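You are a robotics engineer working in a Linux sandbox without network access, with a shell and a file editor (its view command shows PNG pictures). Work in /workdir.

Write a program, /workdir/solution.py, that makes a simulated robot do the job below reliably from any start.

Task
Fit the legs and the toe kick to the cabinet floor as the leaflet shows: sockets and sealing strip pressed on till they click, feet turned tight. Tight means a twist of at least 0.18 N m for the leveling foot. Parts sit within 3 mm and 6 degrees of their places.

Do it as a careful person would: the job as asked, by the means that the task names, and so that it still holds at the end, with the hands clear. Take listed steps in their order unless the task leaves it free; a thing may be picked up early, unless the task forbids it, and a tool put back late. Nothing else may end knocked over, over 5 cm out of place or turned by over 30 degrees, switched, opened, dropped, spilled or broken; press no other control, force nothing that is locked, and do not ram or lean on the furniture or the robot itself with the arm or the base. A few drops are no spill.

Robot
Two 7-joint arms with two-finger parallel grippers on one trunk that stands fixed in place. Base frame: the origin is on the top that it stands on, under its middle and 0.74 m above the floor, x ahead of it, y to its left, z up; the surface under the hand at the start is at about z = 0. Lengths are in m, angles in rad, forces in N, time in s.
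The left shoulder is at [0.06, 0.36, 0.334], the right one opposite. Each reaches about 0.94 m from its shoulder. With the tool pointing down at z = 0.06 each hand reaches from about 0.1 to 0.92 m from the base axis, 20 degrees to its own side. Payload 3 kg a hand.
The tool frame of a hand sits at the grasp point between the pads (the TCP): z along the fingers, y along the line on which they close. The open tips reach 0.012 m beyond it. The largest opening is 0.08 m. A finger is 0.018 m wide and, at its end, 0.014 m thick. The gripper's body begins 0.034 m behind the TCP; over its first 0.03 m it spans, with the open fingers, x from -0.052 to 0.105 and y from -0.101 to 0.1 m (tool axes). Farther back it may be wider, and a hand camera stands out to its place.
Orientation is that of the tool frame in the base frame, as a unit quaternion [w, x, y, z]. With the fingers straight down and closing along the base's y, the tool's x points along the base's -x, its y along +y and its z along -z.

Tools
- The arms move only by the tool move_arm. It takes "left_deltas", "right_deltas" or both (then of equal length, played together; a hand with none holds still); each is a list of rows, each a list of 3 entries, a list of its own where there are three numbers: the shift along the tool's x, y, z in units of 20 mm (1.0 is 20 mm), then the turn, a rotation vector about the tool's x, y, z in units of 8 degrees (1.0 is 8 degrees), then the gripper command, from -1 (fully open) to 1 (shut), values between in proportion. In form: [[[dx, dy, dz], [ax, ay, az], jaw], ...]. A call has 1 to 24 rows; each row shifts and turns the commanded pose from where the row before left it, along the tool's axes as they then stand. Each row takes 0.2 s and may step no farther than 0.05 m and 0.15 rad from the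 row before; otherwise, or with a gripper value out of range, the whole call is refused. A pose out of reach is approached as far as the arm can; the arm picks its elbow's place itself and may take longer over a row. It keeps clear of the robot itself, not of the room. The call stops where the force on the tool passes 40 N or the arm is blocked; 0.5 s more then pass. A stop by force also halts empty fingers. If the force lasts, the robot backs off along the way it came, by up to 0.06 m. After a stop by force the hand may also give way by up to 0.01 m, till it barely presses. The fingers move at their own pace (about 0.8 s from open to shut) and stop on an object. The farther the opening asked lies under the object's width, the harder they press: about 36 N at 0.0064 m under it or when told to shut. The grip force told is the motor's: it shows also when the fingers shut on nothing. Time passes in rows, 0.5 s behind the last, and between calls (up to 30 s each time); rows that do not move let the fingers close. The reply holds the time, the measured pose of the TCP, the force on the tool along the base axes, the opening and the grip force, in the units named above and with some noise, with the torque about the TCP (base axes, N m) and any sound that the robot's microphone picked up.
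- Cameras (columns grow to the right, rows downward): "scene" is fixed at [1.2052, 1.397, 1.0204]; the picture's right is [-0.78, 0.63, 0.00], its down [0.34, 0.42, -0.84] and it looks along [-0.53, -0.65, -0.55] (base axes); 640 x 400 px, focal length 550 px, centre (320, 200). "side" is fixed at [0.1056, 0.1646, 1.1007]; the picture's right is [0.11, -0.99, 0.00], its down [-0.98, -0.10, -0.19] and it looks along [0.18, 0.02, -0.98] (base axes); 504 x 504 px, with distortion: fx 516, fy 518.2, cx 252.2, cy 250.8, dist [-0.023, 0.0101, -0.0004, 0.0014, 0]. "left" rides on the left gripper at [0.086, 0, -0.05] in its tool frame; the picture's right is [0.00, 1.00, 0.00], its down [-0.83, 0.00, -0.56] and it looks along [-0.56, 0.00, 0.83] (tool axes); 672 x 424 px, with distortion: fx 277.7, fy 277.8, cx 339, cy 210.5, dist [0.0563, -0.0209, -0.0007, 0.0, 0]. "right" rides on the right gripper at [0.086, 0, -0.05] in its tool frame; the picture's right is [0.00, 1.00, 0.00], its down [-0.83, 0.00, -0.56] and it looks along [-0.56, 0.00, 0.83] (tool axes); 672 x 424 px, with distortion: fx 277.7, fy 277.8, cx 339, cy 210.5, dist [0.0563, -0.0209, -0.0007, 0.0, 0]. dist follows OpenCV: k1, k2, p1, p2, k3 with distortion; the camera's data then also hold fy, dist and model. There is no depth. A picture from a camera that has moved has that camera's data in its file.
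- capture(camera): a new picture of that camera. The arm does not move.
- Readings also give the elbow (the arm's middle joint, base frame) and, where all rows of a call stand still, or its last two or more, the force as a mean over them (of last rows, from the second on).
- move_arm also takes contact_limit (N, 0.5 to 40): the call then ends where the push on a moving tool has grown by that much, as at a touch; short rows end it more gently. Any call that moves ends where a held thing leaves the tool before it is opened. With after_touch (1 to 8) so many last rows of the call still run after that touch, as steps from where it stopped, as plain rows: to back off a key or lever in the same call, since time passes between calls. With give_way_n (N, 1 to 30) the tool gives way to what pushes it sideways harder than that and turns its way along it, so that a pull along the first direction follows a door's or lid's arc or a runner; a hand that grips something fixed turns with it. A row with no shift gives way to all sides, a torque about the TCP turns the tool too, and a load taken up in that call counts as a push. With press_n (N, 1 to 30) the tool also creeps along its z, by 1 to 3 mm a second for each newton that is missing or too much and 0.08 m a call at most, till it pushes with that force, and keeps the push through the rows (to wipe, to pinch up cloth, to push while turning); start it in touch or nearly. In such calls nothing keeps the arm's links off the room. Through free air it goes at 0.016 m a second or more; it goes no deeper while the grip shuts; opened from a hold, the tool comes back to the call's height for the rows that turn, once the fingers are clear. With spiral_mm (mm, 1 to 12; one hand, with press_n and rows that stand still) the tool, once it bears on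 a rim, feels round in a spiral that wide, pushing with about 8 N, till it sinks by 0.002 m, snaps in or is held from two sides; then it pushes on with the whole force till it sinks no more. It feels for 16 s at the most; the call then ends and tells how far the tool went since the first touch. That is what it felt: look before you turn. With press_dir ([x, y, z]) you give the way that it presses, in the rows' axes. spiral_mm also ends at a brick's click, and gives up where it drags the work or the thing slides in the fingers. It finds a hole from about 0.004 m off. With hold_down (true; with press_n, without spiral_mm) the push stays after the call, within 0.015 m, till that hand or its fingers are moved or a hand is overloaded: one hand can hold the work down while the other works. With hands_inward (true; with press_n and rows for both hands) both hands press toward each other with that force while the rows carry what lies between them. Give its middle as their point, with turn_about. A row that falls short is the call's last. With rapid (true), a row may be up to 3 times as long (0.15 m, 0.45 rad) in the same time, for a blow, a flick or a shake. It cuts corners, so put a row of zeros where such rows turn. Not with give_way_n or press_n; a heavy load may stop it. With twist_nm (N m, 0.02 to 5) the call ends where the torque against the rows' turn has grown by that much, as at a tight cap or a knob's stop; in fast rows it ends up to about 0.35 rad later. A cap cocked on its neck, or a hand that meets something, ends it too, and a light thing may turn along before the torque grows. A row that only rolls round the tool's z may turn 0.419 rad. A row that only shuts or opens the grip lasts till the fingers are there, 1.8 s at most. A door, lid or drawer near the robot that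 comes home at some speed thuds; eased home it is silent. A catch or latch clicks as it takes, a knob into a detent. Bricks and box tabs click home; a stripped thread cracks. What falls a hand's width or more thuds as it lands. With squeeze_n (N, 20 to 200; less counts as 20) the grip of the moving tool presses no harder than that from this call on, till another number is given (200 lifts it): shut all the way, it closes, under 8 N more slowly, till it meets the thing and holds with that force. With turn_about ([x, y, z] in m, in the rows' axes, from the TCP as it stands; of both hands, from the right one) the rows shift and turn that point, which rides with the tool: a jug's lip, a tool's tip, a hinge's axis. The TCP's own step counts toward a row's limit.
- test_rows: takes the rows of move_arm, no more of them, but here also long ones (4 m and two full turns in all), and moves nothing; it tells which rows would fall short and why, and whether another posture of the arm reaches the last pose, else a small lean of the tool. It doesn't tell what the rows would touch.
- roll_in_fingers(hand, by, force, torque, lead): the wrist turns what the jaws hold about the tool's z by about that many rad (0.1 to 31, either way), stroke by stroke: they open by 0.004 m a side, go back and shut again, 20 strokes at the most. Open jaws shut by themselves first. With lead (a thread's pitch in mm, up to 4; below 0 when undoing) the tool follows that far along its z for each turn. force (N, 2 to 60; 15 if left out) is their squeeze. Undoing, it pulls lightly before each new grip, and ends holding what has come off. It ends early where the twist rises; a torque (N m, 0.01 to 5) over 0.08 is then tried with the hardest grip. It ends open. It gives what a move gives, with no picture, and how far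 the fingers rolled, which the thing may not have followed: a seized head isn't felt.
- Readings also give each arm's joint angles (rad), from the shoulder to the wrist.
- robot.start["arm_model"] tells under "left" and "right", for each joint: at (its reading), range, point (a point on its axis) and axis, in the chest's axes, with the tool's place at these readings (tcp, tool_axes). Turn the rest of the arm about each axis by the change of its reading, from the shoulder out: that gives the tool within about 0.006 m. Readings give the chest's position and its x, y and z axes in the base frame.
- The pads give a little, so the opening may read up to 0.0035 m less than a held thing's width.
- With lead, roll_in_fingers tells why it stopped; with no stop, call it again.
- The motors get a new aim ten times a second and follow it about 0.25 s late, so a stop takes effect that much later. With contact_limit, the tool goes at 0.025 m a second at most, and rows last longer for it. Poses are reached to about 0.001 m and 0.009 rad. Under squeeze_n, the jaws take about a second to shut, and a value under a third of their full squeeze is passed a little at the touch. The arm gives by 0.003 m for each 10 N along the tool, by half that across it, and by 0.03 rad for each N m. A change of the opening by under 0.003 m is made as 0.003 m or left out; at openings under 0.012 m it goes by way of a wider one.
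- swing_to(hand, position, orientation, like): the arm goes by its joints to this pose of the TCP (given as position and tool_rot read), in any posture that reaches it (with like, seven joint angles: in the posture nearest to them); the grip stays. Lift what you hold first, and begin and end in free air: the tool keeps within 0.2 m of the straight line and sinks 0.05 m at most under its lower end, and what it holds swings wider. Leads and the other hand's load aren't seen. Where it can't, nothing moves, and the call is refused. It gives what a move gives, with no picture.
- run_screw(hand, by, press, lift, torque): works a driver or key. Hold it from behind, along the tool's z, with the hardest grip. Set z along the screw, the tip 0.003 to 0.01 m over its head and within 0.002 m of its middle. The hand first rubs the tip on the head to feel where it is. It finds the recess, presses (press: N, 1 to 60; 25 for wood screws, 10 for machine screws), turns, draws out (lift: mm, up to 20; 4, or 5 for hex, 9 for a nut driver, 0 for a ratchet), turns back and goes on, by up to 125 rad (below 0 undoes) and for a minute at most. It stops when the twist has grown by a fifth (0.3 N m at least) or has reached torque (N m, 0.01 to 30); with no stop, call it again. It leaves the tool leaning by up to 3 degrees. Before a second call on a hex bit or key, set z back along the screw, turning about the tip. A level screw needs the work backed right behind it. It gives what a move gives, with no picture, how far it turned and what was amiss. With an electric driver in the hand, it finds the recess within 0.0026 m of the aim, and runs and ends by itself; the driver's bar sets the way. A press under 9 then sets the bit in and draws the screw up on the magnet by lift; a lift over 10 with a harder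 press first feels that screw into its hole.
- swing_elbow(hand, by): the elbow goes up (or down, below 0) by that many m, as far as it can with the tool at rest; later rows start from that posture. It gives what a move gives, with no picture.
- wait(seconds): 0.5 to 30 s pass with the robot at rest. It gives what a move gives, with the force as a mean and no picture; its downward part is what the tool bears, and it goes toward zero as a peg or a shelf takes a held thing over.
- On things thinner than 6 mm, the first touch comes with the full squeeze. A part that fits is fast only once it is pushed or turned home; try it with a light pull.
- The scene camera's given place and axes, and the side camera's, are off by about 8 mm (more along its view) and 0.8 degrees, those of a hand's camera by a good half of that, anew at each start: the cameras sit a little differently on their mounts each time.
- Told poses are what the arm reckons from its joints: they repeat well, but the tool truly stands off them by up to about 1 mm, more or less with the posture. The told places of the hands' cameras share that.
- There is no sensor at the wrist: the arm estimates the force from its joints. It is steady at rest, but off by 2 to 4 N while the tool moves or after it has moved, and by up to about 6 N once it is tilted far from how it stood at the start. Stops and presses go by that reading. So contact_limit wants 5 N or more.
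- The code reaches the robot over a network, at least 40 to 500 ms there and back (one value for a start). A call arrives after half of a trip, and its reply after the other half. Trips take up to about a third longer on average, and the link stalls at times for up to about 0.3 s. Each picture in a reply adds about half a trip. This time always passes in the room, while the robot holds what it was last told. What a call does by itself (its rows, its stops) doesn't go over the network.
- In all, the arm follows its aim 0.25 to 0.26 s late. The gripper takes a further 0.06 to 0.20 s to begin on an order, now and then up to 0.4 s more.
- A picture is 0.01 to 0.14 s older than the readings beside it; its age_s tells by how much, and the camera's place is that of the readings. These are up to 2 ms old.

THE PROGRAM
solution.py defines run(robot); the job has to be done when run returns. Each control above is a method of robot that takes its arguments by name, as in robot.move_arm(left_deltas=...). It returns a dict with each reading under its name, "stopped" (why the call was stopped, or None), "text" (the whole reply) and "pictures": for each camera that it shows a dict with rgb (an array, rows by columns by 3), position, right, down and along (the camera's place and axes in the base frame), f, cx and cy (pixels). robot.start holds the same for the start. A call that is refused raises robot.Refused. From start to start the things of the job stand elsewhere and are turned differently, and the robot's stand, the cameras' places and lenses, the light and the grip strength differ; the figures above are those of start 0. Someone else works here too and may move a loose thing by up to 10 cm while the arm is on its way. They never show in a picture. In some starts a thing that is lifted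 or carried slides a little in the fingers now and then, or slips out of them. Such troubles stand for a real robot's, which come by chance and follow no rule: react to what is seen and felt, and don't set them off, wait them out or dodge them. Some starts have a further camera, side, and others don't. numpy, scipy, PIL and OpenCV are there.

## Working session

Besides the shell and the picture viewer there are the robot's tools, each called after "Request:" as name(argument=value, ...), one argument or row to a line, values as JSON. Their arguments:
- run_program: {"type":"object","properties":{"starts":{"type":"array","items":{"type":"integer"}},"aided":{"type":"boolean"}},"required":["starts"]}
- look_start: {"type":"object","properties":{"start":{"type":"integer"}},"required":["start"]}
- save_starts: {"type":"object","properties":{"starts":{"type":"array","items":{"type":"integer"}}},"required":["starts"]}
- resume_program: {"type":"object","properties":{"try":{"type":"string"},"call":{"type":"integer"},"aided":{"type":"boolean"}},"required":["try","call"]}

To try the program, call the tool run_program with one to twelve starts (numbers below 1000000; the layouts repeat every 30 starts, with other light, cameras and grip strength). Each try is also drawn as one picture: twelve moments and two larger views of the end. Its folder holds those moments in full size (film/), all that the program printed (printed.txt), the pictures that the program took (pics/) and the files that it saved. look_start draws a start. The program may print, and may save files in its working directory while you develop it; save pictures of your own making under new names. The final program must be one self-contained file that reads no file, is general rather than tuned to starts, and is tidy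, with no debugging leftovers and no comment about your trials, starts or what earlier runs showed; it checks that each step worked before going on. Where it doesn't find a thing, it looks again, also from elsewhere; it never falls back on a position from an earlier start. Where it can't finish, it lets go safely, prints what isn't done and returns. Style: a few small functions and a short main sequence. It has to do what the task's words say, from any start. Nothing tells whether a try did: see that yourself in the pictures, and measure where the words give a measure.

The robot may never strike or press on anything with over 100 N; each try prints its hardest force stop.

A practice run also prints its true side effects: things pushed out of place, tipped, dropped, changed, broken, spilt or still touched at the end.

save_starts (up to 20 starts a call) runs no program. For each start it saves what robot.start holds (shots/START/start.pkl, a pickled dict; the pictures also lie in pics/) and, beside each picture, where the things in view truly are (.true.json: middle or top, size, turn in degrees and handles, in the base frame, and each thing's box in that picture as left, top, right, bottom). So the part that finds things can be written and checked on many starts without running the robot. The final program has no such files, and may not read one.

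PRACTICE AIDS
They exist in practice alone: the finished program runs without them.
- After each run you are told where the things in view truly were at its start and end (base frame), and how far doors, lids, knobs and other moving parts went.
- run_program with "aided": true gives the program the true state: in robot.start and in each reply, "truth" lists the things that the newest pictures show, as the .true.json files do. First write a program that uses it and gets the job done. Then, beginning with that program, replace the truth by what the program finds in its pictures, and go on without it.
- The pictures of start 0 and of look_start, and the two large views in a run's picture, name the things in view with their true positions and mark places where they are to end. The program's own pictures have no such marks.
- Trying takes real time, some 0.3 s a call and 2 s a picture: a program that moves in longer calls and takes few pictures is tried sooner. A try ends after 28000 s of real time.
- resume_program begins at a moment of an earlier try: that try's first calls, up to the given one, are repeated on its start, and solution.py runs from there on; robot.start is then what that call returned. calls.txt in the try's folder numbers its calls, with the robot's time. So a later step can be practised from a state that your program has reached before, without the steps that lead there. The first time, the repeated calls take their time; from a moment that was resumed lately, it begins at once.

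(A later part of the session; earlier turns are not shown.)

```bash
cd /workdir/dev; cat p/3arm.py; cat p/5run.py p/9dbg.py build.py ed.py lp.py
```

```text
# ---- Moving ----

class Arm:
    """An arm with its camera; scene is the list of known things, which both arms share."""

    def __init__(self, robot, side, scene):
        self.robot, self.side, self.scene = robot, side, scene
        self.model = {key: np.array(value) for key, value in robot.start["arm_model"][side].items()}
        self.jaw, self.floor, self.held, self.grasp, self.goal = -1.0, None, None, None, None
        self.note(robot.start)
        shot = robot.start["pictures"][side]
        camera = Pose(shot["position"], Rotation.from_matrix(np.array([shot["right"], shot["down"], shot["along"]]).T).as_matrix())
        self.aim, self.mount = self.pose, self.pose.inverse() @ camera

    def note(self, reply):
        def reading(name):
            return np.array(reply[f"{self.side}_{name}"], float)
        self.pose = Pose(reading("position"), Rotation.from_quat(np.roll(reading("tool_rot"), -1)).as_matrix())
        self.opening, self.reply = float(reading("opening")), reply

    def forward(self, joints):
        """The tool's pose at these joint angles, and how each joint moves it."""
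        axes, shift, lines, points = np.eye(3), np.array(self.robot.start["chest position"]), [], []
        for axis, point, angle in zip(self.model["axis"], self.model["point"], joints - self.model["at"]):
            lines.append(axes @ axis)
            points.append(axes @ point + shift)
            axes = axes @ spin(axis * angle)
            shift = points[-1] - axes @ point
        pose = Pose(axes @ self.model["tcp"] + shift, axes @ self.model["tool_axes"].T)
        return pose, np.c_[np.cross(lines, pose.place - points), 0.2 * np.array(lines)].T

    def posture(self, pose):
        """Joint angles for a pose, elbow up, and how far they stay from their ends (below 0: out of reach)."""
        low, high = self.model["range"].T
        mirror = 1 if self.side == "right" else -1
        bearing = math.atan2(*(pose.place - self.model["point"][0])[1::-1])
        roll = mirror * (bearing - math.radians(pose.yaw))
        easy, pull = np.array([mirror * bearing, 0.3, 0, 2.2, 0, 1, 0]), np.array([1, 0, 1, 0, 0.3, 0, 0]) / 1000
        found = []
        for wrist, last in ((0, (roll + 3.93) % (2 * math.pi) - 3.93), (1.5, 0), (-1.5, 0)):
            joints = easy + [0, 0, 0, 0, wrist, 0, last]
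            for _ in range(25):
                got, rates = self.forward(joints)
                crowding = np.clip(joints, low + 0.5, high - 0.5) - joints
                miss = np.r_[pose.place - got.place, 0.2 * turn_of(pose.axes @ got.axes.T), pull * (easy - joints), 0.004 * crowding]
                step = np.linalg.lstsq(np.r_[rates, np.diag(pull), np.diag(0.004 * (crowding != 0) + 0.001)], miss, rcond=None)[0]
                joints = np.clip(joints + step / max(1, abs(step).max() / 0.4), low, high)
            room = np.minimum(joints - low, high - joints).min()
            reached = np.linalg.norm(miss[:6]) < 0.001
            found.append((miss @ miss + (not reached), joints, room if reached else -1))
        return min(found, key=lambda option: option[0])[1:]

    def clearance(self, poses, opening, but=None):
        """How near the hand and what it holds come to the known things at these poses."""
        moving = [Thing(hand(opening), pose) for pose in poses] + [Thing(self.held.part, pose @ self.grasp) for pose in poses if self.held]
        return min((one.gap(thing) for one in moving for thing in self.scene if thing is not but), default=1)

    def ended(self, reply, aim):
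        self.note(reply)
        short = "out of reach" in reply["text"]
        self.aim = self.pose if reply["stopped"] or short or aim is None else aim
        if reply["stopped"] or short:
            raise Trouble(f"the {self.side} arm stopped: {reply['stopped'] or 'out of reach'}")

    def play(self, rows, aim, **options):
        self.ended(self.robot.move_arm(**{f"{self.side}_deltas": rows}, **options), aim)

    def move(self, pose, step=0.03, **options):
        """Goes to a pose along a straight line."""
        while True:
            way = self.aim.inverse() @ pose
            turn = turn_of(way.axes)
            count = max(1, math.ceil(np.linalg.norm(way.place) / step), math.ceil(np.linalg.norm(turn) / 0.13))
            rows = [[(spin(-turn * i / count) @ way.place / count / 0.02).tolist(), (turn / count / np.radians(8)).tolist(), self.jaw]
                    for i in range(min(count, 24))]
            self.play(rows, self.aim.nudged(np.r_[way.place, turn] * len(rows) / count), **options)
            if count <= 24:
                return

    def roll(self, degrees, **options):
        """Turns the hand clockwise."""
        count = math.ceil(abs(degrees) / 20)
        aim = None if options else self.aim @ upright(yaw=degrees)
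        self.play([[[0, 0, 0], [0, 0, degrees / count / 8], self.jaw]] * count, aim, **options)

    def grip(self, width):
        self.jaw = 1 - width / 0.04
        self.move(self.aim)

    def swing(self, pose, joints):
        try:
            self.ended(self.robot.swing_to(hand=self.side, position=pose.place.tolist(), like=joints.tolist(),
                                           orientation=np.roll(Rotation.from_matrix(pose.axes).as_quat(), 1).tolist()), pose)
        except self.robot.Refused:
            self.move(pose)

    def travel(self, pose):
        """Goes up, over all known things and down to a pose."""
        for height in (0.16, 0.2, 0.24, 0.28, 0.35) if self.scene else (0.35,):
            start, end = (one.at(max(one.z, height)) for one in (self.aim, pose))
            joints = [self.posture(one)[0] for one in (start, end)]
            if self.clearance([self.forward(between)[0] for between in np.linspace(*joints, 12)], self.opening) > 0.025:
                break
        if start.z > self.aim.z:
            self.move(start)
        self.swing(end, joints[1])
        if end.z > pose.z:
            self.move(pose)

    def park(self):
        spot = facing((0, 0.85, 0.35), 100) if self.side == "left" else facing((0.3, -0.45, 0.35), 0)
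        if self.aim.away(spot) > 0.01:
            self.travel(spot)

    def sink(self, pose, step=0.004):
        """Goes down in short steps till something holds the hand up, or a little past a pose; tells how far above that it stays."""
        while self.aim.z > pose.z - 0.005 and self.pose.z - self.aim.z < 0.002:
            self.move(pose.at(self.aim.z - step), step=0.004)
        return self.pose.z - pose.z

    def press(self, pose):
        """Pushes down, by 30 N at the most, till it clicks near this pose."""
        clicked = False
        while not clicked and self.pose.z - self.aim.z < 0.0125 and self.pose.z > pose.z - 0.007:
            self.move(self.aim + UP * -0.002)
            clicked = "heard: snap" in self.reply["text"]
        self.move(self.aim.at(self.pose.z + 0.0005), step=0.004)
        return clicked

    def look(self):
        shot = self.robot.capture(camera=self.side)["pictures"][self.side]
        covers = [Thing(hand(self.opening, body=False), self.pose), *(thing for thing in self.scene if thing.part is STAND)]
        if self.held:
            covers.append(Thing(self.held.part, self.pose @ self.grasp))
        return Picture(shot, self.pose, self.mount, covers, self.held and self.held.part)

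    def view(self, point, distance, yaw, lean):
        """A picture of a point from so far away, or farther where something is in the hand's way."""
        poses = (facing(point, yaw, lean) @ Pose((0.42 * far - 0.086, 0, 0.05 - 0.907 * far)) for far in itertools.count(distance, 0.03))
        self.travel(next(pose for pose in poses if self.clearance([pose], self.opening) > 0.025))
        return self.look()


# ---- The job ----

def attempt(arms, step, arm, *details):
    """Does a step with the other arm out of the way; after trouble, frees the hand and tries again."""
    for tries_left in reversed(range(5)):
        try:
            for other in arms:
                if other is not arm:
                    other.park()
            return step(arm, *details)
        except Trouble as trouble:
            if not tries_left:
                raise
            print(f"{trouble}; trying again")
            if arm.opening < 0.005:
                arm.held = None
            arm.move(arm.aim + UP * 0.05, step=0.01)


def steps(left, right):
    return [(size_up, right), (size_up, left),
            *((fit_socket, left, leg) for leg in LEGS),
            *((fit_tube, left, leg) for leg in LEGS),
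            *((fit_clip, left, leg) for leg in FRONT_LEGS),
            *(step for leg in LEGS for step in ((set_foot, right, leg), (run_down, right, leg), (tighten, right, left, leg))),
            *((square_clip, left, leg) for leg in FRONT_LEGS),
            (fit_kick, right), (check_kick, right), (fit_grille, left), (check_kick, right), (fit_strip, right), (centre_kick, right), (Arm.park, right)]
import pickle, time, traceback, builtins
def print(*a, loud=False):
    s = ' '.join(map(str, a)); open('log.txt', 'a').write(s + '\n')
    if loud or s.startswith(('FAILED', 'DONE', 'AGAIN')) or 'again' in s: builtins.print(s[:400])
np.set_printoptions(precision=1, suppress=True, linewidth=200)
D = dict(n=0, calls=0, truth=None, step='')
PARTS = {p.name: p for p in list(globals().values()) if isinstance(p, Part) and p is not LEAFLET}
NAME = {'socket': 'leg socket', 'tube': 'leg tube', 'clip': 'toe kick clip', 'foot': 'leveling foot', 'toe kick': 'toe kick', 'grille': 'vent grille', 'sealing strip': 'sealing strip'}
def ps(p): return '%s %.1f t%.1f' % (p.place * 1000, p.yaw, np.degrees(np.arccos(min(1, abs(p.axes[2, 2])))))
def tp(p): return None if p is None else (p.place.tolist(), p.axes.tolist())
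def pt(t): return None if t is None else Pose(t[0], np.array(t[1]))
def near(name, place):
    T = [t for t in D['truth'] or [] if t['name'] == NAME.get(name)]
    if not T: return ''
    t = min(T, key=lambda t: np.linalg.norm(np.array(t['centre']) - place)); return 'TRUE %s y%s t%s z%s' % (t['centre'], t['yaw'], t['tilt'], t['foot_top_z'])
class Spy:
    def __init__(s, r): s.r = r; s.start = r.start; s.Refused = r.Refused
    def __getattr__(s, name):
        def call(**k):
            D['calls'] += 1
            try: r = getattr(s.r, name)(**k)
            except s.r.Refused as e: print('    REFUSED', name, str(e)[:150]); raise
            if name == 'capture': D['shot'] = r['pictures'][k['camera']]; D['truth'] = r.get('truth')
            else:
                extra = [l[:200] for l in r['text'].split('\n') if not l.startswith(('left_', 'right_', 'chest', 'clock', 'left joints', 'right joints', 'stops so far'))]
                if extra or r['stopped']: print('    #%d' % D['calls'], name, extra or r['stopped'])
            return r
        return call
def wrap(owner, name, after):
    f = owner[name] if isinstance(owner, dict) else getattr(owner, name)
    def g(*a, **k):
        r = f(*a, **k); after(r, *a, **k); return r
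    g.__name__ = name
    owner.__setitem__(name, g) if isinstance(owner, dict) else setattr(owner, name, g)
def saw(p, arm):
    D['n'] += 1; s = dict(D['shot']); s['rgb'] = cv2.imencode('.png', s['rgb'])[1].tobytes()
    s.update(tp=arm.pose.place, tR=arm.pose.axes, o=arm.opening, truth=D['truth'], mount=tp(arm.mount), held=arm.held and arm.held.part.name, grasp=tp(arm.grasp), step=D['step'])
    pickle.dump(s, open('p%03d.pkl' % D['n'], 'wb'))
wrap(Arm, 'look', saw)
import sys
def fitted_(r, part, pictures, pose, *a, **k):
    who = sys._getframe(2).f_code.co_name
    if who not in ('sightings', '<listcomp>'):
        d = pose.inverse() @ r[0]; print('   p%d' % D['n'], who, part.name, '%.2f' % r[1], 'd', (r[0].place - pose.place) * 1000, np.degrees(turn_of(d.axes)), '->', ps(r[0]), near(part.name, r[0].place))
wrap(globals(), 'fit', fitted_)
_pick = pick_up
def pick_up(arm, th, tool, w, o):
    g = arm.goal @ arm.grasp.inverse(); print('   pick', ps(tool), 'w', w, 'ease %.2f' % ease(arm, tool, o, None), 'to %.0f ease %.2f' % (g.yaw, ease(arm, g, w + 0.01, None))); _pick(arm, th, tool, w, o)
wrap(globals(), 'find_floor', lambda r, arm: print('   floor', ps(arm.floor), arm.mount.place * 1000))
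wrap(globals(), 'survey', lambda r, arm: [print('   ', t.part.name, ps(t.pose), near(t.part.name, t.pose.place)) for t in arm.scene if t.part in STOCK[arm.side] and t.part in (CLIP, GRILLE, KICK, STRIP) and not t.fitted] + [print('   ', {q.name: len(loose(arm, q)) for q in STOCK[arm.side]})])
wrap(globals(), 'twist', lambda r, h, t, s: print('    twist %.0f' % (s.yaw - t.pose.yaw), t.reply[h.side + '_torque']))
wrap(globals(), 'square_clip', lambda r, a, leg: print('    leaflet clearance %.1f' % (1000 * min(Thing(hand(0.04), a.aim).gap(t) for t in a.scene if t.part is STAND))))
for n in ('sink', 'press'): wrap(Arm, n, lambda r, arm, pose, n=n, **k: print('   ', n, r if n == 'press' else '%.1f' % (r * 1000), 'off', (arm.pose.place - pose.place) * 1000, 'f', np.array(arm.reply[arm.side + '_contact_force'])))
wrap(Arm, 'grip', lambda r, arm, w: w == 0 and print('    grip %.1f' % (arm.opening * 1000), arm.reply[arm.side + '_finger_force']))
def state(L, R):
    return dict(scene=[(t.part.name, tp(t.pose), t.fitted) for t in L.scene], calls=D['calls'], n=D['n'], model=L.robot.start['arm_model'],
                arms=[(a.jaw, tp(a.mount), tp(a.floor), tp(a.aim)) for a in (L, R)])
def run(robot):
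    first = 0; scene = []
    if RESUME:
        first, S = RESUME; robot.start.update(robot.wait(seconds=0.5)); robot.start['pictures'] = {s: dict(position=[0, 0, 0], right=[1, 0, 0], down=[0, 1, 0], along=[0, 0, 1]) for s in ('left', 'right')}; robot.start['arm_model'] = S['model']; D['calls'] = S['calls'] + 1; D['n'] = S['n']
        for n, p, f in S['scene']: scene.append(Thing(PARTS[n], pt(p))); scene[-1].fitted = f
    robot = Spy(robot); L, R = Arm(robot, 'left', scene), Arm(robot, 'right', scene)
    if RESUME:
        for a, (j, m, f, aim) in zip((L, R), S['arms']): a.jaw, a.mount, a.floor, a.aim = j, pt(m), pt(f), pt(aim)
    t0 = time.time(); c0 = time.process_time()
    for i, (step, *args) in list(enumerate(steps(L, R)))[first:LAST]:
        pickle.dump(state(L, R), open('state%02d.pkl' % i, 'wb')); D['step'] = step.__name__
        print('STEP', i, step.__name__, 'call', D['calls'], 'real %.0f cpu %.0f' % (time.time() - t0, time.process_time() - c0))
        try: attempt((L, R), step, *args)
        except Exception as e:
            print('FAILED', i, step.__name__, repr(e), traceback.format_exc()[-600:] if not isinstance(e, Trouble) else [f.name for f in traceback.extract_tb(e.__traceback__)])
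            for a in (L, R): a.look(); print(ps(a.pose), a.opening, a.reply[a.side + '_joint angles'])
            return
    print('DONE real %.0f' % (time.time() - t0))
import sys,glob,pickle,re
# build.py [last] [run_dir step]
src=''.join(open(f).read() for f in sorted(glob.glob('/workdir/dev/p/[1-8]*.py')))
last=sys.argv[1] if len(sys.argv)>1 else 'None'
if last=='final': open('/workdir/solution.py','w').write(src.rstrip()+'\n'); sys.exit()
res=None
if len(sys.argv)>2:
    k=int(sys.argv[3]); res=(k,pickle.load(open(f'/workdir/runs/{sys.argv[2]}/state{k:02d}.pkl','rb'))); print('resume call',res[1]['calls'])
open('/workdir/solution.py','w').write(src+f'\nRESUME={res!r}\nLAST={last}\n'+open('/workdir/dev/p/9dbg.py').read())
import glob
def sub(a,b,n=1):
    hit=0
    for f in glob.glob('/workdir/dev/p/*.py'):
        s=open(f).read(); c=s.count(a)
        if c: open(f,'w').write(s.replace(a,b)); hit+=c
    if hit!=n and n: print('!! %d matches:'%hit,a[:80])
def func(name,text,indent=''):
    import re
    for f in glob.glob('/workdir/dev/p/[1-8]*.py'):
        s=open(f).read(); m=re.search(r'^%sdef %s\(.*?(?=^\n+%s(?:\S)|^\n+\S|\Z)'%(indent,name,indent),s,re.S|re.M)
        if m: open(f,'w').write(s[:m.start()]+text.strip('\n')+'\n'+s[m.end():]); return
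    print('!! no',name)
import pickle,glob,time,sys
exec(''.join(open(f).read() for f in sorted(glob.glob('/workdir/dev/p/[1-8]*.py'))))
np.set_printoptions(precision=2,suppress=True,linewidth=200)
PARTS={p.name:p for p in list(globals().values()) if isinstance(p,Part)}
def load(f): return pickle.load(open(f,'rb'))
def pt(t): return None if t is None else Pose(t[0],np.array(t[1]))
def ps(p): return '%s %.1f t%.1f' % (p.place * 1000, p.yaw, np.degrees(np.arccos(min(1, abs(p.axes[2, 2])))))
def pic(run,n,mount=None):
    h=load(glob.glob(f'/workdir/runs/{run}*/p{n:03d}.pkl')[0]); h['rgb']=cv2.imdecode(np.frombuffer(h['rgb'],np.uint8),1); T=Pose(h['tp'],h['tR'])
    held=h['held'] and Thing(PARTS[h['held']],T@pt(h['grasp']))
    p=Picture(h,T,pt(h['mount']) if mount is None else mount,[Thing(hand(h['o'],False),T)]+([held] if held else []),held and held.part); p.truth=h['truth']; p.raw=h['rgb']; p.tool=T; p.h=h; return p
_s=open('/workdir/dev/ld.py').read(); exec(_s[_s.index('def draw'):_s.index('NAME=')])
def full(p,items=(),sc=1): return draw(p,items,sc,2000)
class Rb: pass
def restore(run,k):
    S=load(glob.glob(f'/workdir/runs/{run}*/state{k:02d}.pkl')[0]); rb=Rb(); rb.start=load('/workdir/shots/0/start.pkl'); scene=[]
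    for n,p,f in S['scene']: scene.append(Thing(STAND if n=='leaflet' else PARTS[n],pt(p))); scene[-1].fitted=f
    A=[Arm(rb,s,scene) for s in ('left','right')]
    for a,(j,m,f,aim) in zip(A,S['arms']): a.jaw,a.mount,a.floor,a.aim=j,pt(m),pt(f),pt(aim)
    return A
```

```bash
cd /workdir/dev; cat p/4job.py
```

```text
# ---- Finding things ----

FLOOR_VIEWS = {"left": [((0, -1.5, 0), 0.26, 0, 25), ((0, 1.5, 0), 0.24, 0, 0), ((-1, 0, 0), 0.28, 60, 20), ((0, 1, 0), 0.28, -60, 20),
                        ((1, 0, 0), 0.27, -100, 0), ((1, 0, 0), 0.27, 80, 0)],
               "right": [((0, 1.5, 0), 0.26, 0, 25), ((0, -1.5, 0), 0.24, 30, 0), ((1, 0, 0), 0.28, 90, 0), ((0, -1, 0), 0.28, -40, 20),
                         ((-1, 1, 0), 0.27, 170, 0), ((-1, 0, 0), 0.27, 80, -20)]}
LOOKOUTS = {"left": [((0.35, 0.45, 0), 0.38, 0, 22), ((0.52, 0.55, 0), 0.4, 0, 10), ((0.25, 0.58, 0), 0.32, 50, 25), ((0.42, 0.6, 0), 0.34, -60, 20)],
            "right": [((0.38, -0.08, 0), 0.36, 0, 15), ((0.38, -0.17, 0), 0.32, 90, 20), ((0.38, -0.14, 0), 0.32, -70, 20)]}
STOCK = {"left": {SOCKET: 4, TUBE: 4, CLIP: 2, GRILLE: 1}, "right": {FOOT: 4, KICK: 1, STRIP: 1}}


def find_floor(arm):
    """Finds the leaflet and the cabinet floor, and from the floor's holes how the hand's camera sits on its mount."""
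    for point, yaw in (((0.42, 0.2, 0), 0), ((0.35, 0.3, 0), 40), ((0.35, 0.05, 0), -40)):
        wide = arm.view(point, 0.46, yaw, 15)
        stands = [Thing(STAND, pose) for pose in sightings(LEAFLET, [wide], (0.6, 0.15, 0), 0.3, (0, 1, 2))[:1]]
        wide.covers += stands
        floors = [pose.at(HOLES.rest) for pose in sightings(HOLES, [wide], UP * HOLES.rest + point, 0.25, (0, 1, 2), 0.75)]
        if stands and floors:
            break
    else:
        raise Trouble("the leaflet and the cabinet floor are not to be seen")
    arm.scene[:] = [thing for thing in arm.scene if thing.part not in (STAND, BOARD)] + stands
    pictures = [wide] + [arm.view(floors[0](np.array(point) * 0.06), *view) for point, *view in FLOOR_VIEWS[arm.side]]

    def views(numbers):
        for picture in pictures:
            picture.eye = picture.tool @ arm.mount.nudged(numbers[:6])
        return [(picture, floors[0].nudged([*numbers[6:8], 0, 0, 0, numbers[8]])) for picture in pictures]
    numbers, share = settle(HOLES, views, 9, reaches=(12, 9, 7, 5, 3, 2, 1.5))
    if share < 0.8:
        raise Trouble("the views of the cabinet floor do not agree")
    arm.floor, arm.mount = views(numbers)[0][1], arm.mount.nudged(numbers[:6])
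    arm.scene.append(Thing(BOARD, arm.floor))
    stands[0].pose, _ = fit(LEAFLET, pictures, stands[0].pose.at(0), reaches=(12, 8, 5, 3, 2))


def missing(arm):
    return [part for part, number in STOCK[arm.side].items() if sum(thing.part is part for thing in arm.scene) < number]


def channels_first(kick, pictures):
    """The toe kick's pose with its y on the side of the channels, which show as light marks on the dark face."""
    face = np.array([(x * side, 6, z) for x in range(80, 120, 2) for side in (-1, 1) for z in range(30, 65, 5)]) / 1000

    def marked(pose):
        shades = [picture.colours(picture.pixels(pose(face))[None]).mean(2) for picture in pictures if pose.inverse()(picture.eye.place)[1] > 0.025]
        return max((shade.std() / shade.mean() for shade in shades), default=0.15)
    return max((kick, kick @ upright(yaw=180)), key=marked)


def survey(arm):
    """Looks over the arm's side of the table and enters the loose parts in the scene; looks from elsewhere while some are missing."""
    for turn in (0, 30, -30):
        pictures = [arm.view(point, distance, yaw + turn, lean) for point, distance, yaw, lean in LOOKOUTS[arm.side]]
        arm.scene[:] = [thing for thing in arm.scene if thing.fitted or thing.part not in STOCK[arm.side]]
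        for part in STOCK[arm.side]:
            for pose in sightings(part, pictures, (0.4, 0.5 if arm.side == "left" else -0.1, part.rest), 0.3):
                if part in missing(arm) and all(Thing(part, pose).gap(thing) > -0.003 for thing in arm.scene if thing.part.grips):
                    arm.scene.append(Thing(part, channels_first(pose, pictures) if part is KICK else pose))
        if not missing(arm):
            return


def loose(arm, part):
    return [thing for thing in arm.scene if thing.part is part and not thing.fitted]


def fitted(arm, part, near):
    return min((thing for thing in arm.scene if thing.part is part and thing.fitted), key=lambda thing: thing.pose.away(near))


# ---- Taking and placing ----

def ease(arm, pose, opening, but):
    """How well the hand can come down to a pose: above 1 with room to spare, below 0 not at all."""
    free = arm.clearance([pose], opening, but) + 0.001
    if free <= 0:
        return free
    room = min(min(room, 1.9 - abs(joints[4])) for joints, room in (arm.posture(pose + UP * rise) for rise in (0, 0.12)))
    return min(1, free / 0.003, room / 0.1) * (1 + min(free, 0.015) + min(room, 0.8) / 50)


def plan(arm, thing, goal):
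    """Yields ways to take a thing to a goal: their ease, the thing, the grip, its pose in the tool's frame and at the goal."""
    turns = [upright(yaw=yaw) for yaw in thing.part.likes]
    for grip, width, opening in thing.part.grips:
        taking, start = max(((ease(arm, thing.pose @ turn @ grip, opening, thing), thing.pose @ turn) for turn in turns), key=lambda pair: pair[0])
        if taking > 0:
            square = facing(grip.place, 0) if thing.part is GRILLE else grip
            placing, end = max(((ease(arm, goal @ turn @ square, width + 0.01, thing), goal @ turn) for turn in turns), key=lambda pair: pair[0])
            yield min(taking, placing), thing, (start @ grip, width, opening), square.inverse(), end
            if min(taking, placing) > 1:
                return


def size_up(arm):
    find_floor(arm)
    survey(arm)
    arm.scene += [Thing(RACK, Pose(thing.pose.at(0).place, arm.floor.axes)) for part in (SOCKET, TUBE, FOOT) if part in STOCK[arm.side]
                  for thing in loose(arm, part)]


def pick_up(arm, thing, tool, width, opening):
    arm.grip(opening)
    arm.travel(tool + UP * 0.07 + heading(tool.yaw) * 0.02)
    pose, share = fit(thing.part, [arm.look()], thing.pose)
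    if share < 0.5 or pose.away(thing.pose) > 0.006:
        raise Trouble(f"the {thing.part.name} is no longer where it was")
    tool, thing.pose = pose @ thing.pose.inverse() @ tool, pose
    arm.move(tool + UP * 0.05)
    arm.move(tool, step=0.008, contact_limit=10)
    arm.grip(0)
    if abs(arm.opening - width + 0.001) > 0.003:
        arm.grip(opening)
        raise Trouble(f"the fingers did not close on the {thing.part.name}")


def fetch(arm, part, goal):
    """Takes a loose part, unless the hand holds it already; gives the pose in which it is to reach its goal."""
    if not arm.held:
        if missing(arm):
            survey(arm)
        plans = [option for thing in sorted(loose(arm, part), key=lambda thing: -thing.pose.place[0])[:2] for option in plan(arm, thing, goal)]
        if not plans:
            raise Trouble(f"no {part.name} lies where it can be taken")
        _, thing, grip, arm.grasp, arm.goal = max(plans, key=lambda option: min(option[0], 1))
        arm.scene.remove(thing)
        pick_up(arm, thing, *grip)
        arm.held = thing
        arm.move(arm.aim + UP * 0.03, step=0.008)
    return arm.goal


def offer(arm, goal, aside, target=None):
    """Brings the held thing near its goal and looks how it sits in the fingers and where the target really is."""
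    arm.travel(goal @ arm.grasp.inverse() + aside)
    picture = arm.look()
    shifts, pads = (1, 2) if arm.held.part is STRIP else (0, 1, 2), upright(arm.pose.place, arm.pose.yaw)
    level, tilted = (fit(arm.held.part, [picture], arm.pose @ arm.grasp, free, pads, reaches=(12, 8, 5, 3, 2, 2)) for free in (shifts, (*shifts, 4)))
    pose, share = tilted if tilted[1] > level[1] + 0.1 else level
    if share < 0.4:
        raise Trouble(f"the {arm.held.part.name} is not in the fingers as it should be")
    arm.grasp = arm.pose.inverse() @ pose
    if target:
        seen, share = fit(target.part, [picture], target.pose)
        if share < 0.4:
            raise Trouble(f"the {target.part.name} is not to be seen")
        goal = seen @ target.pose.inverse() @ goal
    return goal


def let_go(arm, goal, spare=0.014):
    """Leaves the held thing at its goal."""
    arm.grip(min(0.08, arm.opening + spare))
    arm.scene.append(Thing(arm.held.part, goal, fitted=True))
    arm.held = None
    arm.move(arm.aim + UP * 0.05, step=0.01)


def insert(arm, goal, target, depth):
    """Lowers the held round part onto its target till it is so far above its goal as it is when it enters."""
    goal = offer(arm, goal, UP * (depth + 0.035) + heading((goal @ arm.grasp.inverse()).yaw) * 0.035, target)
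    tool = goal @ arm.grasp.inverse()
    arm.move(tool + UP * (depth + 0.02))
    arm.move(tool + UP * (depth + 0.003), step=0.008)
    return goal, tool


# ---- The job's steps ----

def fit_socket(arm, leg):
    hole = Thing(HOLE, arm.floor @ leg)
    goal, tool = insert(arm, fetch(arm, SOCKET, hole.pose), hole, 0.012)
    if not arm.press(tool):
        raise Trouble("the socket did not click")
    let_go(arm, goal)


def fit_tube(arm, leg):
    socket = fitted(arm, SOCKET, arm.floor @ leg)
    goal, tool = insert(arm, fetch(arm, TUBE, socket.pose + UP * 0.005), socket, 0.022)
    if arm.sink(tool) > 0.008:
        raise Trouble("the tube did not go down")
    let_go(arm, goal)


def fit_clip(arm, leg):
    tube = fitted(arm, TUBE, arm.floor @ leg)
    goal, tool = insert(arm, fetch(arm, CLIP, Pose(tube.pose(UP * 0.027), arm.floor.axes)), tube, 0.048)
    if arm.sink(tool) > 0.005:
        raise Trouble("the clip did not go down")
    let_go(arm, goal, 0.01)


def set_foot(arm, leg):
    tube = Thing(TUBE, (arm.floor @ leg) + UP * 0.005)
    goal, tool = insert(arm, fetch(arm, FOOT, tube.pose + UP * 0.07), tube, 0.005)
    if arm.sink(tool, step=0.003) > 0.003:
        raise Trouble("the foot did not enter the tube")
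    let_go(arm, goal)


def run_down(arm, leg):
    """Screws a foot down with the fingertips on its face."""
    foot, axis = fitted(arm, FOOT, arm.floor @ leg), arm.floor @ leg
    top = facing(axis(UP * 0.124), axis.yaw)
    arm.grip(0.026)
    arm.travel(top + UP * 0.02)
    turn = 200
    for _ in range(10):
        arm.roll(-turn)
        arm.move(facing(top.place, top.yaw + 200) + UP * 0.008)
        arm.move(arm.aim + UP * -0.011, step=0.004)
        arm.roll(220, press_n=12)
        sunk, top, turn = top.z - arm.pose.z, top.at(arm.pose.z), 220
        arm.move(arm.aim + UP * 0.015)
        arm.aim = arm.pose
        if top.z < axis.z + 0.114 and sunk < 0.001:
            foot.pose = axis + UP * 0.063
            return
    raise Trouble("the foot does not go down")


def twist(holder, turner, start):
    """Turns the foot's head, stroke by stroke, till the hand that holds the tube feels that it is tight."""
    holder.grip(0)
    for _ in range(8):
        turner.grip(0)
        if abs(holder.opening - 0.027) > 0.003 or abs(turner.opening - 0.053) > 0.003:
            raise Trouble("the hands did not close on the tube and the foot")
        slack = turner.reply[f"{holder.side}_torque"][2]
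        for turn in range(8, 48, 8):
            turner.move(facing(start.place, start.yaw - turn, -15))
            if slack - turner.reply[f"{holder.side}_torque"][2] > 0.45:
                return
        turner.grip(0.07)
        turner.move(start)
    raise Trouble("the foot does not get tight")


def tighten(turner, holder, leg):
    """One hand holds the tube from the side while the other turns the foot from above."""
    yaw = holder.floor.yaw + (112 if leg in FRONT_LEGS else 68 if leg.place[1] < 0 else 75)
    out, tube = heading(yaw), facing(holder.floor(leg(UP * 0.062)), yaw, 88)
    head = facing(turner.floor(leg(UP * 0.097)), yaw + (35 if leg is LEGS[3] else 20), -15)
    ways = {holder: [holder.floor @ facing((-0.083, 0.465, 0.2), 130, 88), tube + UP * 0.12 + out * 0.033, tube + out * 0.015, tube + out * 0.003],
            turner: [Pose(turner.floor((-0.04, -0.2, 0.23)), head.axes), head + UP * 0.075 + out * -0.06, head + UP * 0.025 + out * -0.006, head]}
    for arm in (turner, holder):
        arm.grip(0.07)
        arm.travel(ways[arm][0])
    trail = []
    try:
        for arm, way in ways.items():
            for last, pose in itertools.pairwise(way):
                trail.append((arm, last))
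                arm.move(pose, step=0.03 if pose is not way[-1] else 0.005)
        twist(holder, turner, head)
    finally:
        turner.grip(0.07)
        holder.grip(0.07)
        for arm, pose in reversed(trail):
            arm.move(pose)
        holder.park()


def square_clip(arm, leg):
    """Pinches the clip's head so that it points straight ahead."""
    head = arm.floor @ leg @ facing((0.04, 0, 0.046), 0, 30)
    arm.grip(0.04)
    arm.travel(head + arm.floor.axes @ (0.045, 0, 0.07))
    arm.move(head, step=0.01, contact_limit=10)
    arm.grip(0)
    width = arm.opening
    arm.grip(0.04)
    arm.move(head + arm.floor.axes @ (0.045, 0, 0.07))
    if abs(width - 0.016) > 0.003:
        raise Trouble("the clip's head is not where it should be")


def locate(arm, part, goal):
    """Looks from above where exactly a part of the front stands."""
    arm.grip(0.08)
    pose, share = fit(part, [arm.view(goal.at(0.11).place, 0.22, yaw, 25) for yaw in (180, 155)], goal)
    if share < 0.35 or pose.away(goal) > 0.007:
        raise Trouble(f"the {part.name} is not in its place")
    return pose


def check_kick(arm):
    fitted(arm, KICK, arm.floor).pose = locate(arm, KICK, arm.floor @ KICK_PLACE)


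def fit_kick(arm):
    ahead = arm.floor.axes[:, 0]
    goal = offer(arm, fetch(arm, KICK, arm.floor @ KICK_PLACE + ahead * -0.0017), UP * 0.13)
    tool = goal @ arm.grasp.inverse()
    arm.move(tool + UP * 0.11 + ahead * 0.004)
    arm.move(tool + UP * 0.042 + ahead * 0.004, step=0.008, contact_limit=10)
    arm.move(tool + UP * 0.042, step=0.002)
    if arm.sink(tool) > 0.008:
        raise Trouble("the toe kick did not go down")
    let_go(arm, goal + ahead * 0.0017, 0.005)


def hook(arm, goal, corner, moves):
    """Leads a corner of the held thing along steps of (outward, up, tilt), counted from where it is to end."""
    side = math.copysign(1, corner[0])
    for out, up, tilt in moves:
        pivot = goal @ Pose(corner) @ upright((out * side, 0, up), lean=tilt * side)
        arm.move(pivot @ Pose(corner).inverse() @ arm.grasp.inverse(), step=0.003 if arm.aim.away(pivot) < 0.02 else 0.008)
        if arm.pose.z - arm.aim.z > 0.002:
            raise Trouble(f"the {arm.held.part.name} caught on an edge")


def fit_grille(arm):
    kick = fitted(arm, KICK, arm.floor)
    goal = offer(arm, fetch(arm, GRILLE, kick.pose + UP * 0.041), UP * 0.085 + arm.floor.axes[:, 0] * -0.035, kick)
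    hook(arm, goal, (-0.0645, 0, 0.006), [(-0.002, 0.07, 3), (-0.002, 0.054, 3), (-0.002, 0.046, 3), (-0.002, 0.041, 3), (0.0015, 0.041, 3),
                                          (0.0015, 0.039, 0), (0, 0.033, 0)])
    if arm.sink(goal @ arm.grasp.inverse()) > 0.004:
        raise Trouble("the grille did not go down")
    let_go(arm, goal, 0.008)


def fit_strip(arm):
    kick = fitted(arm, KICK, arm.floor)
    goal = offer(arm, fetch(arm, STRIP, kick.pose + UP * 0.084), UP * 0.045)
    hook(arm, goal, (-0.153, 0, 0), [(0.002, 0.03, 2), (0.002, 0.016, 2), (0.002, 0.008, 2), (0.002, 0.005, 2), (-0.0015, 0.005, 2),
                                     (-0.0015, 0.005, 0), (0, 0.003, 0)])
    if not arm.press(goal @ arm.grasp.inverse()):
        raise Trouble("the sealing strip did not click")
    let_go(arm, goal, 0.006)


def centre_kick(arm):
    """Slides the toe kick by its strip till it stands in the middle."""
    goal = arm.floor @ KICK_PLACE + UP * 0.084
    grip, width, _ = STRIP.grips[0]
    for margin in (0.001, 0.0015, 0.002, 0.0025):
        pose = locate(arm, STRIP, goal)
        off = goal.inverse()(pose.place)[0]
        if abs(off) < margin:
            return
        arm.grip(width + 0.008)
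        arm.travel(pose @ grip + UP * 0.03)
        arm.move(pose @ grip, step=0.008, contact_limit=10)
        arm.grip(0)
        arm.move(pose @ Pose((-off, 0, 0)) @ grip, step=0.002)
        arm.grip(width + 0.008)
        arm.move(arm.aim + UP * 0.03)
    raise Trouble("the toe kick does not stay in the middle")
```

```bash
cd /workdir/runs; ls | tail -12; sed -n '/^STEP 10/,$p' 057_start2/log.txt | cut -c1-260; echo ------; sed -n '/^STEP 10/,$p' 057_start1/log.txt | cut -c1-260
```

```text
053_start14
053_start3
053_start7
054_start3
055_start3
056_start3
057_start0
057_start1
057_start14
057_start2
057_start4
057_start7
STEP 10 fit_clip call 266 real 616 cpu 184
   pick [433.5 626.   19. ] 3.8 t0.0 w 0.037 ease 1.02 to 0 ease 1.02
   p43 pick_up clip 0.80 d [-0.   0.1  0. ] [ 0.   0.  -0.1] -> [433.5 626.1   0. ] 3.6 t0.0 TRUE [0.442, 0.626, 0.012] y-86.0 t0 z[0.0, 0.023]
    grip 36.1 43.0
   p44 <genexpr> clip 0.35 d [1.  0.1 0.3] [-0. -0.  1.] -> [459.6  95.3 133.3] 0.9 t0.2 TRUE [0.468, 0.095, 0.145] y-90.0 t0 z[0.133, 0.156]
   p44 <genexpr> clip 0.37 d [0.6 0.1 0.4] [-0.   0.5  3. ] -> [459.3  95.3 133.4] 2.9 t0.7 TRUE [0.468, 0.095, 0.145] y-90.0 t0 z[0.133, 0.156]
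the clip is not in the fingers as it should be; trying again
   p45 <genexpr> clip 0.34 d [1.  0.1 0.2] [-0.   0.   0.9] -> [459.6  95.4 132.9] 0.9 t0.2 TRUE [0.468, 0.095, 0.145] y-90.0 t0 z[0.133, 0.156]
   p45 <genexpr> clip 0.36 d [0.6 0.1 0.4] [-0.   0.6  3. ] -> [459.2  95.3 133.1] 3.0 t0.7 TRUE [0.468, 0.095, 0.145] y-90.0 t0 z[0.133, 0.156]
the clip is not in the fingers as it should be; trying again
   p46 <genexpr> clip 0.35 d [1.  0.1 0.2] [-0.  0.  1.] -> [459.5  95.1 132.9] 1.0 t0.2 TRUE [0.468, 0.095, 0.144] y-90.0 t0 z[0.133, 0.156]
   p46 <genexpr> clip 0.37 d [0.7 0.1 0.4] [-0.   0.6  2.9] -> [459.1  95.  133.1] 2.9 t0.7 TRUE [0.468, 0.095, 0.144] y-90.0 t0 z[0.133, 0.156]
the clip is not in the fingers as it should be; trying again
   p47 <genexpr> clip 0.35 d [1.  0.1 0.2] [-0.  0.  1.] -> [459.1  94.7 133.3] 1.0 t0.2 TRUE [0.467, 0.095, 0.145] y-90.0 t0 z[0.133, 0.157]
   p47 <genexpr> clip 0.39 d [0.5 0.1 0.5] [-0.   0.7  3. ] -> [458.7  94.7 133.6] 3.0 t0.8 TRUE [0.467, 0.095, 0.145] y-90.0 t0 z[0.133, 0.157]
the clip is not in the fingers as it should be; trying again
   p48 <genexpr> clip 0.36 d [1.  0.1 0.2] [-0.   0.   0.9] -> [459.9  94.9 132.9] 0.9 t0.2 TRUE [0.468, 0.095, 0.145] y-90.0 t0 z[0.133, 0.156]
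   p48 <genexpr> clip 0.38 d [0.8 0.1 0.4] [-0.   0.4  3.1] -> [459.7  94.8 133.1] 3.1 t0.5 TRUE [0.468, 0.095, 0.145] y-90.0 t0 z[0.133, 0.156]
FAILED 10 fit_clip Trouble('the clip is not in the fingers as it should be') ['run', 'attempt', 'fit_clip', 'insert', 'offer']
[459.   94.7 151.7] -0.0 t0.2 0.0361 [0.564, 0.108, 0.023, 2.468, -0.007, 0.567, 0.592]
[ 299.7 -450.5  349.7] 0.2 t0.3 0.0801 [-0.356, -1.012, -0.007, 2.833, -0.002, 1.321, -0.363]
------
STEP 10 fit_clip call 251 real 574 cpu 149
   pick [418.4 606.8  19. ] 68.5 t0.0 w 0.055 ease 1.01 to 90 ease 1.01
   p38 pick_up clip 0.90 d [0.1 0.1 0. ] [ 0.   0.  -0.6] -> [410.2 610.2   0. ] -22.1 t0.0 TRUE [0.42, 0.607, 0.012] y-112.0 t0 z[0.0, 0.023]
    grip 55.1 30.9
   p39 <genexpr> clip 0.72 d [-1.1  1.4 -1.1] [-0.   0.  -0.9] -> [421.8 132.9 131.5] -1.1 t0.2 TRUE [0.432, 0.131, 0.144] y-90.0 t0 z[0.133, 0.156]
   p39 <genexpr> clip 0.78 d [-1.   0.9 -0.8] [-0.5  0.  -0.6] -> [421.9 132.3 131.8] -0.7 t0.6 TRUE [0.432, 0.131, 0.144] y-90.0 t0 z[0.133, 0.156]
   p39 offer tube 0.81 d [ 0.1 -0.2  0. ] [ 0.  0. -0.] -> [423.1  95.6  23. ] -127.4 t0.0 TRUE [0.423, 0.095, 0.061] y-75.0 t0 z[0.023, 0.098]
    sink 45.9 off [ 0.6  0.3 45.9] f [-0.5  0.7 11.2]
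the clip did not go down; trying again
   p40 <genexpr> clip 0.68 d [-0.   0.2 -0.1] [ 0.  -0.  -0.1] -> [422.2 131.  133.3] 0.2 t0.3 TRUE [0.433, 0.129, 0.146] y-89.0 t0 z[0.135, 0.158]
   p40 <genexpr> clip 0.72 d [ 0.  -0.1  0.1] [-0.3 -0.   0.1] -> [422.2 130.7 133.5] 0.4 t0.1 TRUE [0.433, 0.129, 0.146] y-89.0 t0 z[0.135, 0.158]
   p40 offer tube 0.81 d [-0.  -1.1  0. ] [ 0.  0. -0.] -> [423.   94.7  23. ] -127.4 t0.0 TRUE [0.423, 0.095, 0.061] y-75.0 t0 z[0.023, 0.098]
    sink 46.1 off [ 0.2 -0.5 46.1] f [0.6 0.7 9.9]
the clip did not go down; trying again
   p41 <genexpr> clip 0.67 d [ 0.  -0.1  0.1] [-0.  0.  0.] -> [422.4 131.2 132.9] 0.1 t0.2 TRUE [0.433, 0.13, 0.146] y-89.0 t0 z[0.134, 0.157]
   p41 <genexpr> clip 0.72 d [ 0.1 -0.5  0.3] [-0.4 -0.   0.2] -> [422.4 130.8 133.2] 0.4 t0.3 TRUE [0.433, 0.13, 0.146] y-89.0 t0 z[0.134, 0.157]
   p41 offer tube 0.79 d [-0.3 -1.2  0. ] [ 0.  0. -0.] -> [422.7  94.6  23. ] -127.4 t0.0 TRUE [0.423, 0.095, 0.061] y-75.0 t0 z[0.023, 0.098]
    sink 46.0 off [-0.  -0.2 46. ] f [-0.7  1.6  9. ]
the clip did not go down; trying again
   p42 <genexpr> clip 0.68 d [-0.  0. -0.] [-0.  0.  0.] -> [422.2 131.  132.7] 0.1 t0.3 TRUE [0.433, 0.129, 0.146] y-89.0 t0 z[0.134, 0.157]
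   p42 <genexpr> clip 0.69 d [ 0.  -0.2  0.1] [-0.3 -0.   0.1] -> [422.2 130.7 132.8] 0.3 t0.1 TRUE [0.433, 0.129, 0.146] y-89.0 t0 z[0.134, 0.157]
   p42 offer tube 0.78 d [-0.2 -1.3  0. ] [ 0.  0. -0.] -> [422.8  94.5  23. ] -127.4 t0.0 TRUE [0.423, 0.095, 0.061] y-75.0 t0 z[0.023, 0.098]
    sink 45.8 off [ 0.  -0.5 45.8] f [ 0.1  1.1 10.4]
the clip did not go down; trying again
   p43 <genexpr> clip 0.68 d [ 0.  -0.1  0. ] [-0.   0.   0.1] -> [422.6 130.8 133.3] 0.2 t0.3 TRUE [0.433, 0.129, 0.146] y-89.0 t0 z[0.135, 0.158]
   p43 <genexpr> clip 0.71 d [ 0.1 -0.4  0.2] [-0.3 -0.   0.2] -> [422.6 130.5 133.5] 0.4 t0.1 TRUE [0.433, 0.129, 0.146] y-89.0 t0 z[0.135, 0.158]
   p43 offer tube 0.81 d [-0.  -1.5  0. ] [ 0.  0. -0.] -> [423.   94.3  23. ] -127.4 t0.0 TRUE [0.423, 0.095, 0.061] y-75.0 t0 z[0.023, 0.098]
    sink 46.3 off [-0.3  0.1 46.3] f [0.7 2.4 8.9]
FAILED 10 fit_clip Trouble('the clip did not go down') ['run', 'attempt', 'fit_clip']
[432.9  93.  116.4] 91.2 t0.5 0.0551 [2.262, -1.211, -1.677, 2.414, -1.396, 1.243, -3.21]
[ 299.7 -449.7  350.1] -0.2 t0.4 0.0799 [-0.354, -1.018, -0.005, 2.834, -0.002, 1.319, -0.353]
```

```bash
cd /workdir/runs; sed -n '/^STEP 21/,$p' 057_start7/log.txt | cut -c1-400; echo -----; sed -n '/^STEP 21/,$p' 057_start14/log.txt | cut -c1-400; cat ../dev/ld.py | sed -n '/def draw/,/NAME=/p'
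```

```text
STEP 21 set_foot call 555 real 931 cpu 180
   pick [255.1 -60.5  38. ] 90.0 t12.0 w 0.054 ease 1.02 to -0 ease 1.03
   p48 pick_up foot 0.59 d [0.3 0.2 0. ] [0. 0. 0.] -> [255.5 -60.3   3. ] -0.0 t0.0 TRUE [0.255, -0.06, 0.022] y0.0 t0 z[0.003, 0.04]
    grip 52.9 34.7
   p49 <genexpr> foot 0.74 d [-0.7  0.1  0.3] [ 0.  0. -0.] -> [297.5 295.  133.4] 0.1 t0.3 TRUE [0.298, 0.295, 0.152] y-90.0 t0 z[0.133, 0.171]
   p49 <genexpr> foot 0.71 d [-0.2  0.1  0. ] [ 0.  -0.5  0. ] -> [298.  295.  133.1] 0.1 t0.7 TRUE [0.298, 0.295, 0.152] y-90.0 t0 z[0.133, 0.171]
   p49 offer tube 0.77 d [ 0.2 -0.4  0. ] [0. 0. 0.] -> [263.5 294.6  23. ] -0.1 t0.0 TRUE [0.263, 0.295, 0.061] y-60.0 t0 z[0.023, 0.098]
    sink -0.1 off [-0.2  0.7 -0.1] f [-1.2 -1.7  7.9]
STEP 22 run_down call 574 real 952 cpu 184
    #582 move_arm ['the right forearm leant on something, up to 8 N']
    #583 move_arm ['stopped in row 1 (left hand): the arm was blocked (arm near the other arm); the commanded pose is now the measured one']
the right arm stopped: stopped in row 1 (left hand): the arm was blocked (arm near the other arm); the commanded pose is now the measured one; trying again
    #593 move_arm ['stopped in row 1 (left hand): the arm was blocked (arm near the other arm); the commanded pose is now the measured one']
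the right arm stopped: stopped in row 1 (left hand): the arm was blocked (arm near the other arm); the commanded pose is now the measured one; trying again
    #594 move_arm ['stopped in row 1 (right hand): the arm was blocked (hand on something outside); the commanded pose is now the measured one']
FAILED 22 run_down Trouble('the right arm stopped: stopped in row 1 (right hand): the arm was blocked (hand on something outside); the commanded pose is now the measured one') ['run', 'attempt', 'move', 'play', 'ended']
[  0.3 850.  350.1] 100.1 t0.2 0.0703 [-1.623, -0.175, -0.066, 2.22, -0.009, 1.096, 0.065]
[262.9 296.1 137.7] -19.9 t0.0 0.0255 [1.288, 0.646, -0.019, 1.648, 0.014, 0.848, 1.609]
-----
STEP 21 set_foot call 577 real 1087 cpu 208
   pick [255.3 -60.   38. ] 60.0 t12.0 w 0.054 ease 1.02 to -0 ease 1.03
   p54 pick_up foot 0.74 d [ 0.4 -0.5  0. ] [0. 0. 0.] -> [255.7 -60.5   3. ] -0.0 t0.0 TRUE [0.255, -0.06, 0.022] y0.0 t0 z[0.003, 0.04]
    grip 52.4 44.3
   p55 <genexpr> foot 0.74 d [-0.4 -0.2  0.3] [-0.  0. -0.] -> [297.8 294.3 133.4] 0.0 t0.2 TRUE [0.298, 0.295, 0.152] y-60.0 t0 z[0.133, 0.171]
   p55 <genexpr> foot 0.70 d [-1.5 -0.3  0.9] [-0.   1.1  0. ] -> [296.8 294.2 134. ] 0.0 t1.3 TRUE [0.298, 0.295, 0.152] y-60.0 t0 z[0.133, 0.171]
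   p55 offer tube 0.73 d [ 0.5 -0.5  0. ] [ 0.  0. -0.] -> [263.5 294.1  23. ] -0.0 t0.0 TRUE [0.263, 0.295, 0.061] y-60.0 t0 z[0.023, 0.098]
    sink -0.0 off [ 0.2  0.6 -0. ] f [ 1.4 -3.   9.6]
STEP 22 run_down call 596 real 1113 cpu 212
    #605 move_arm ['stopped in row 1 (left hand): the arm was blocked (arm near the other arm); the commanded pose is now the measured one']
the right arm stopped: stopped in row 1 (left hand): the arm was blocked (arm near the other arm); the commanded pose is now the measured one; trying again
    #606 move_arm ['stopped in row 1 (left hand): the arm was blocked (arm near the other arm); the commanded pose is now the measured one']
FAILED 22 run_down Trouble('the right arm stopped: stopped in row 1 (left hand): the arm was blocked (arm near the other arm); the commanded pose is now the measured one') ['run', 'attempt', 'move', 'play', 'ended']
[ -0.4 850.4 350. ] 100.1 t0.2 0.0696 [-1.634, -0.173, -0.056, 2.218, -0.014, 1.096, 0.065]
[263.2 295.7 139.5] -19.9 t0.1 0.0264 [1.302, 0.642, -0.037, 1.649, 0.028, 0.85, 1.6]
def draw(p,items,sc=3,margin=25,gam=0.75):
    im=cv2.resize((255*(p.raw/255.)**gam).astype(np.uint8)[:,:,::-1],None,fx=sc,fy=sc,interpolation=cv2.INTER_CUBIC); A=[]
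    for part,pose in items:
        e=p.outline(part,pose)
        if not len(e): continue
        px=p.pixels(pose(e[:,:3])); A.append(px)
        for q in px: cv2.circle(im,tuple(np.round(((q+0.5)*sc-0.5)*16).astype(int).tolist()),14,(0,0,255),-1,cv2.LINE_AA,4)
    if not A: return im
    A=np.vstack(A); lo=np.maximum((A.min(0)-margin)*sc,0).astype(int); hi=((A.max(0)+margin)*sc).astype(int)
    return im[lo[1]:hi[1],lo[0]:hi[0]]
def sheet(ims,W=1700,out='/tmp/m.png'):
    x=y=h=0; put=[]
    for im in ims:
        im=im[:,:W]
        if x+im.shape[1]>W: x=0; y+=h; h=0
        put.append((x,y,im)); x+=im.shape[1]+4; h=max(h,im.shape[0]+4)
    M=np.zeros((y+h,W,3),np.uint8)
    for x,y,im in put: M[y:y+im.shape[0],x:x+im.shape[1]]=im
    cv2.imwrite(out,M)
NAME={'socket':'leg socket','tube':'leg tube','clip':'toe kick clip','foot':'leveling foot','toe kick':'toe kick','grille':'vent grille','sealing strip':'sealing strip'}
```

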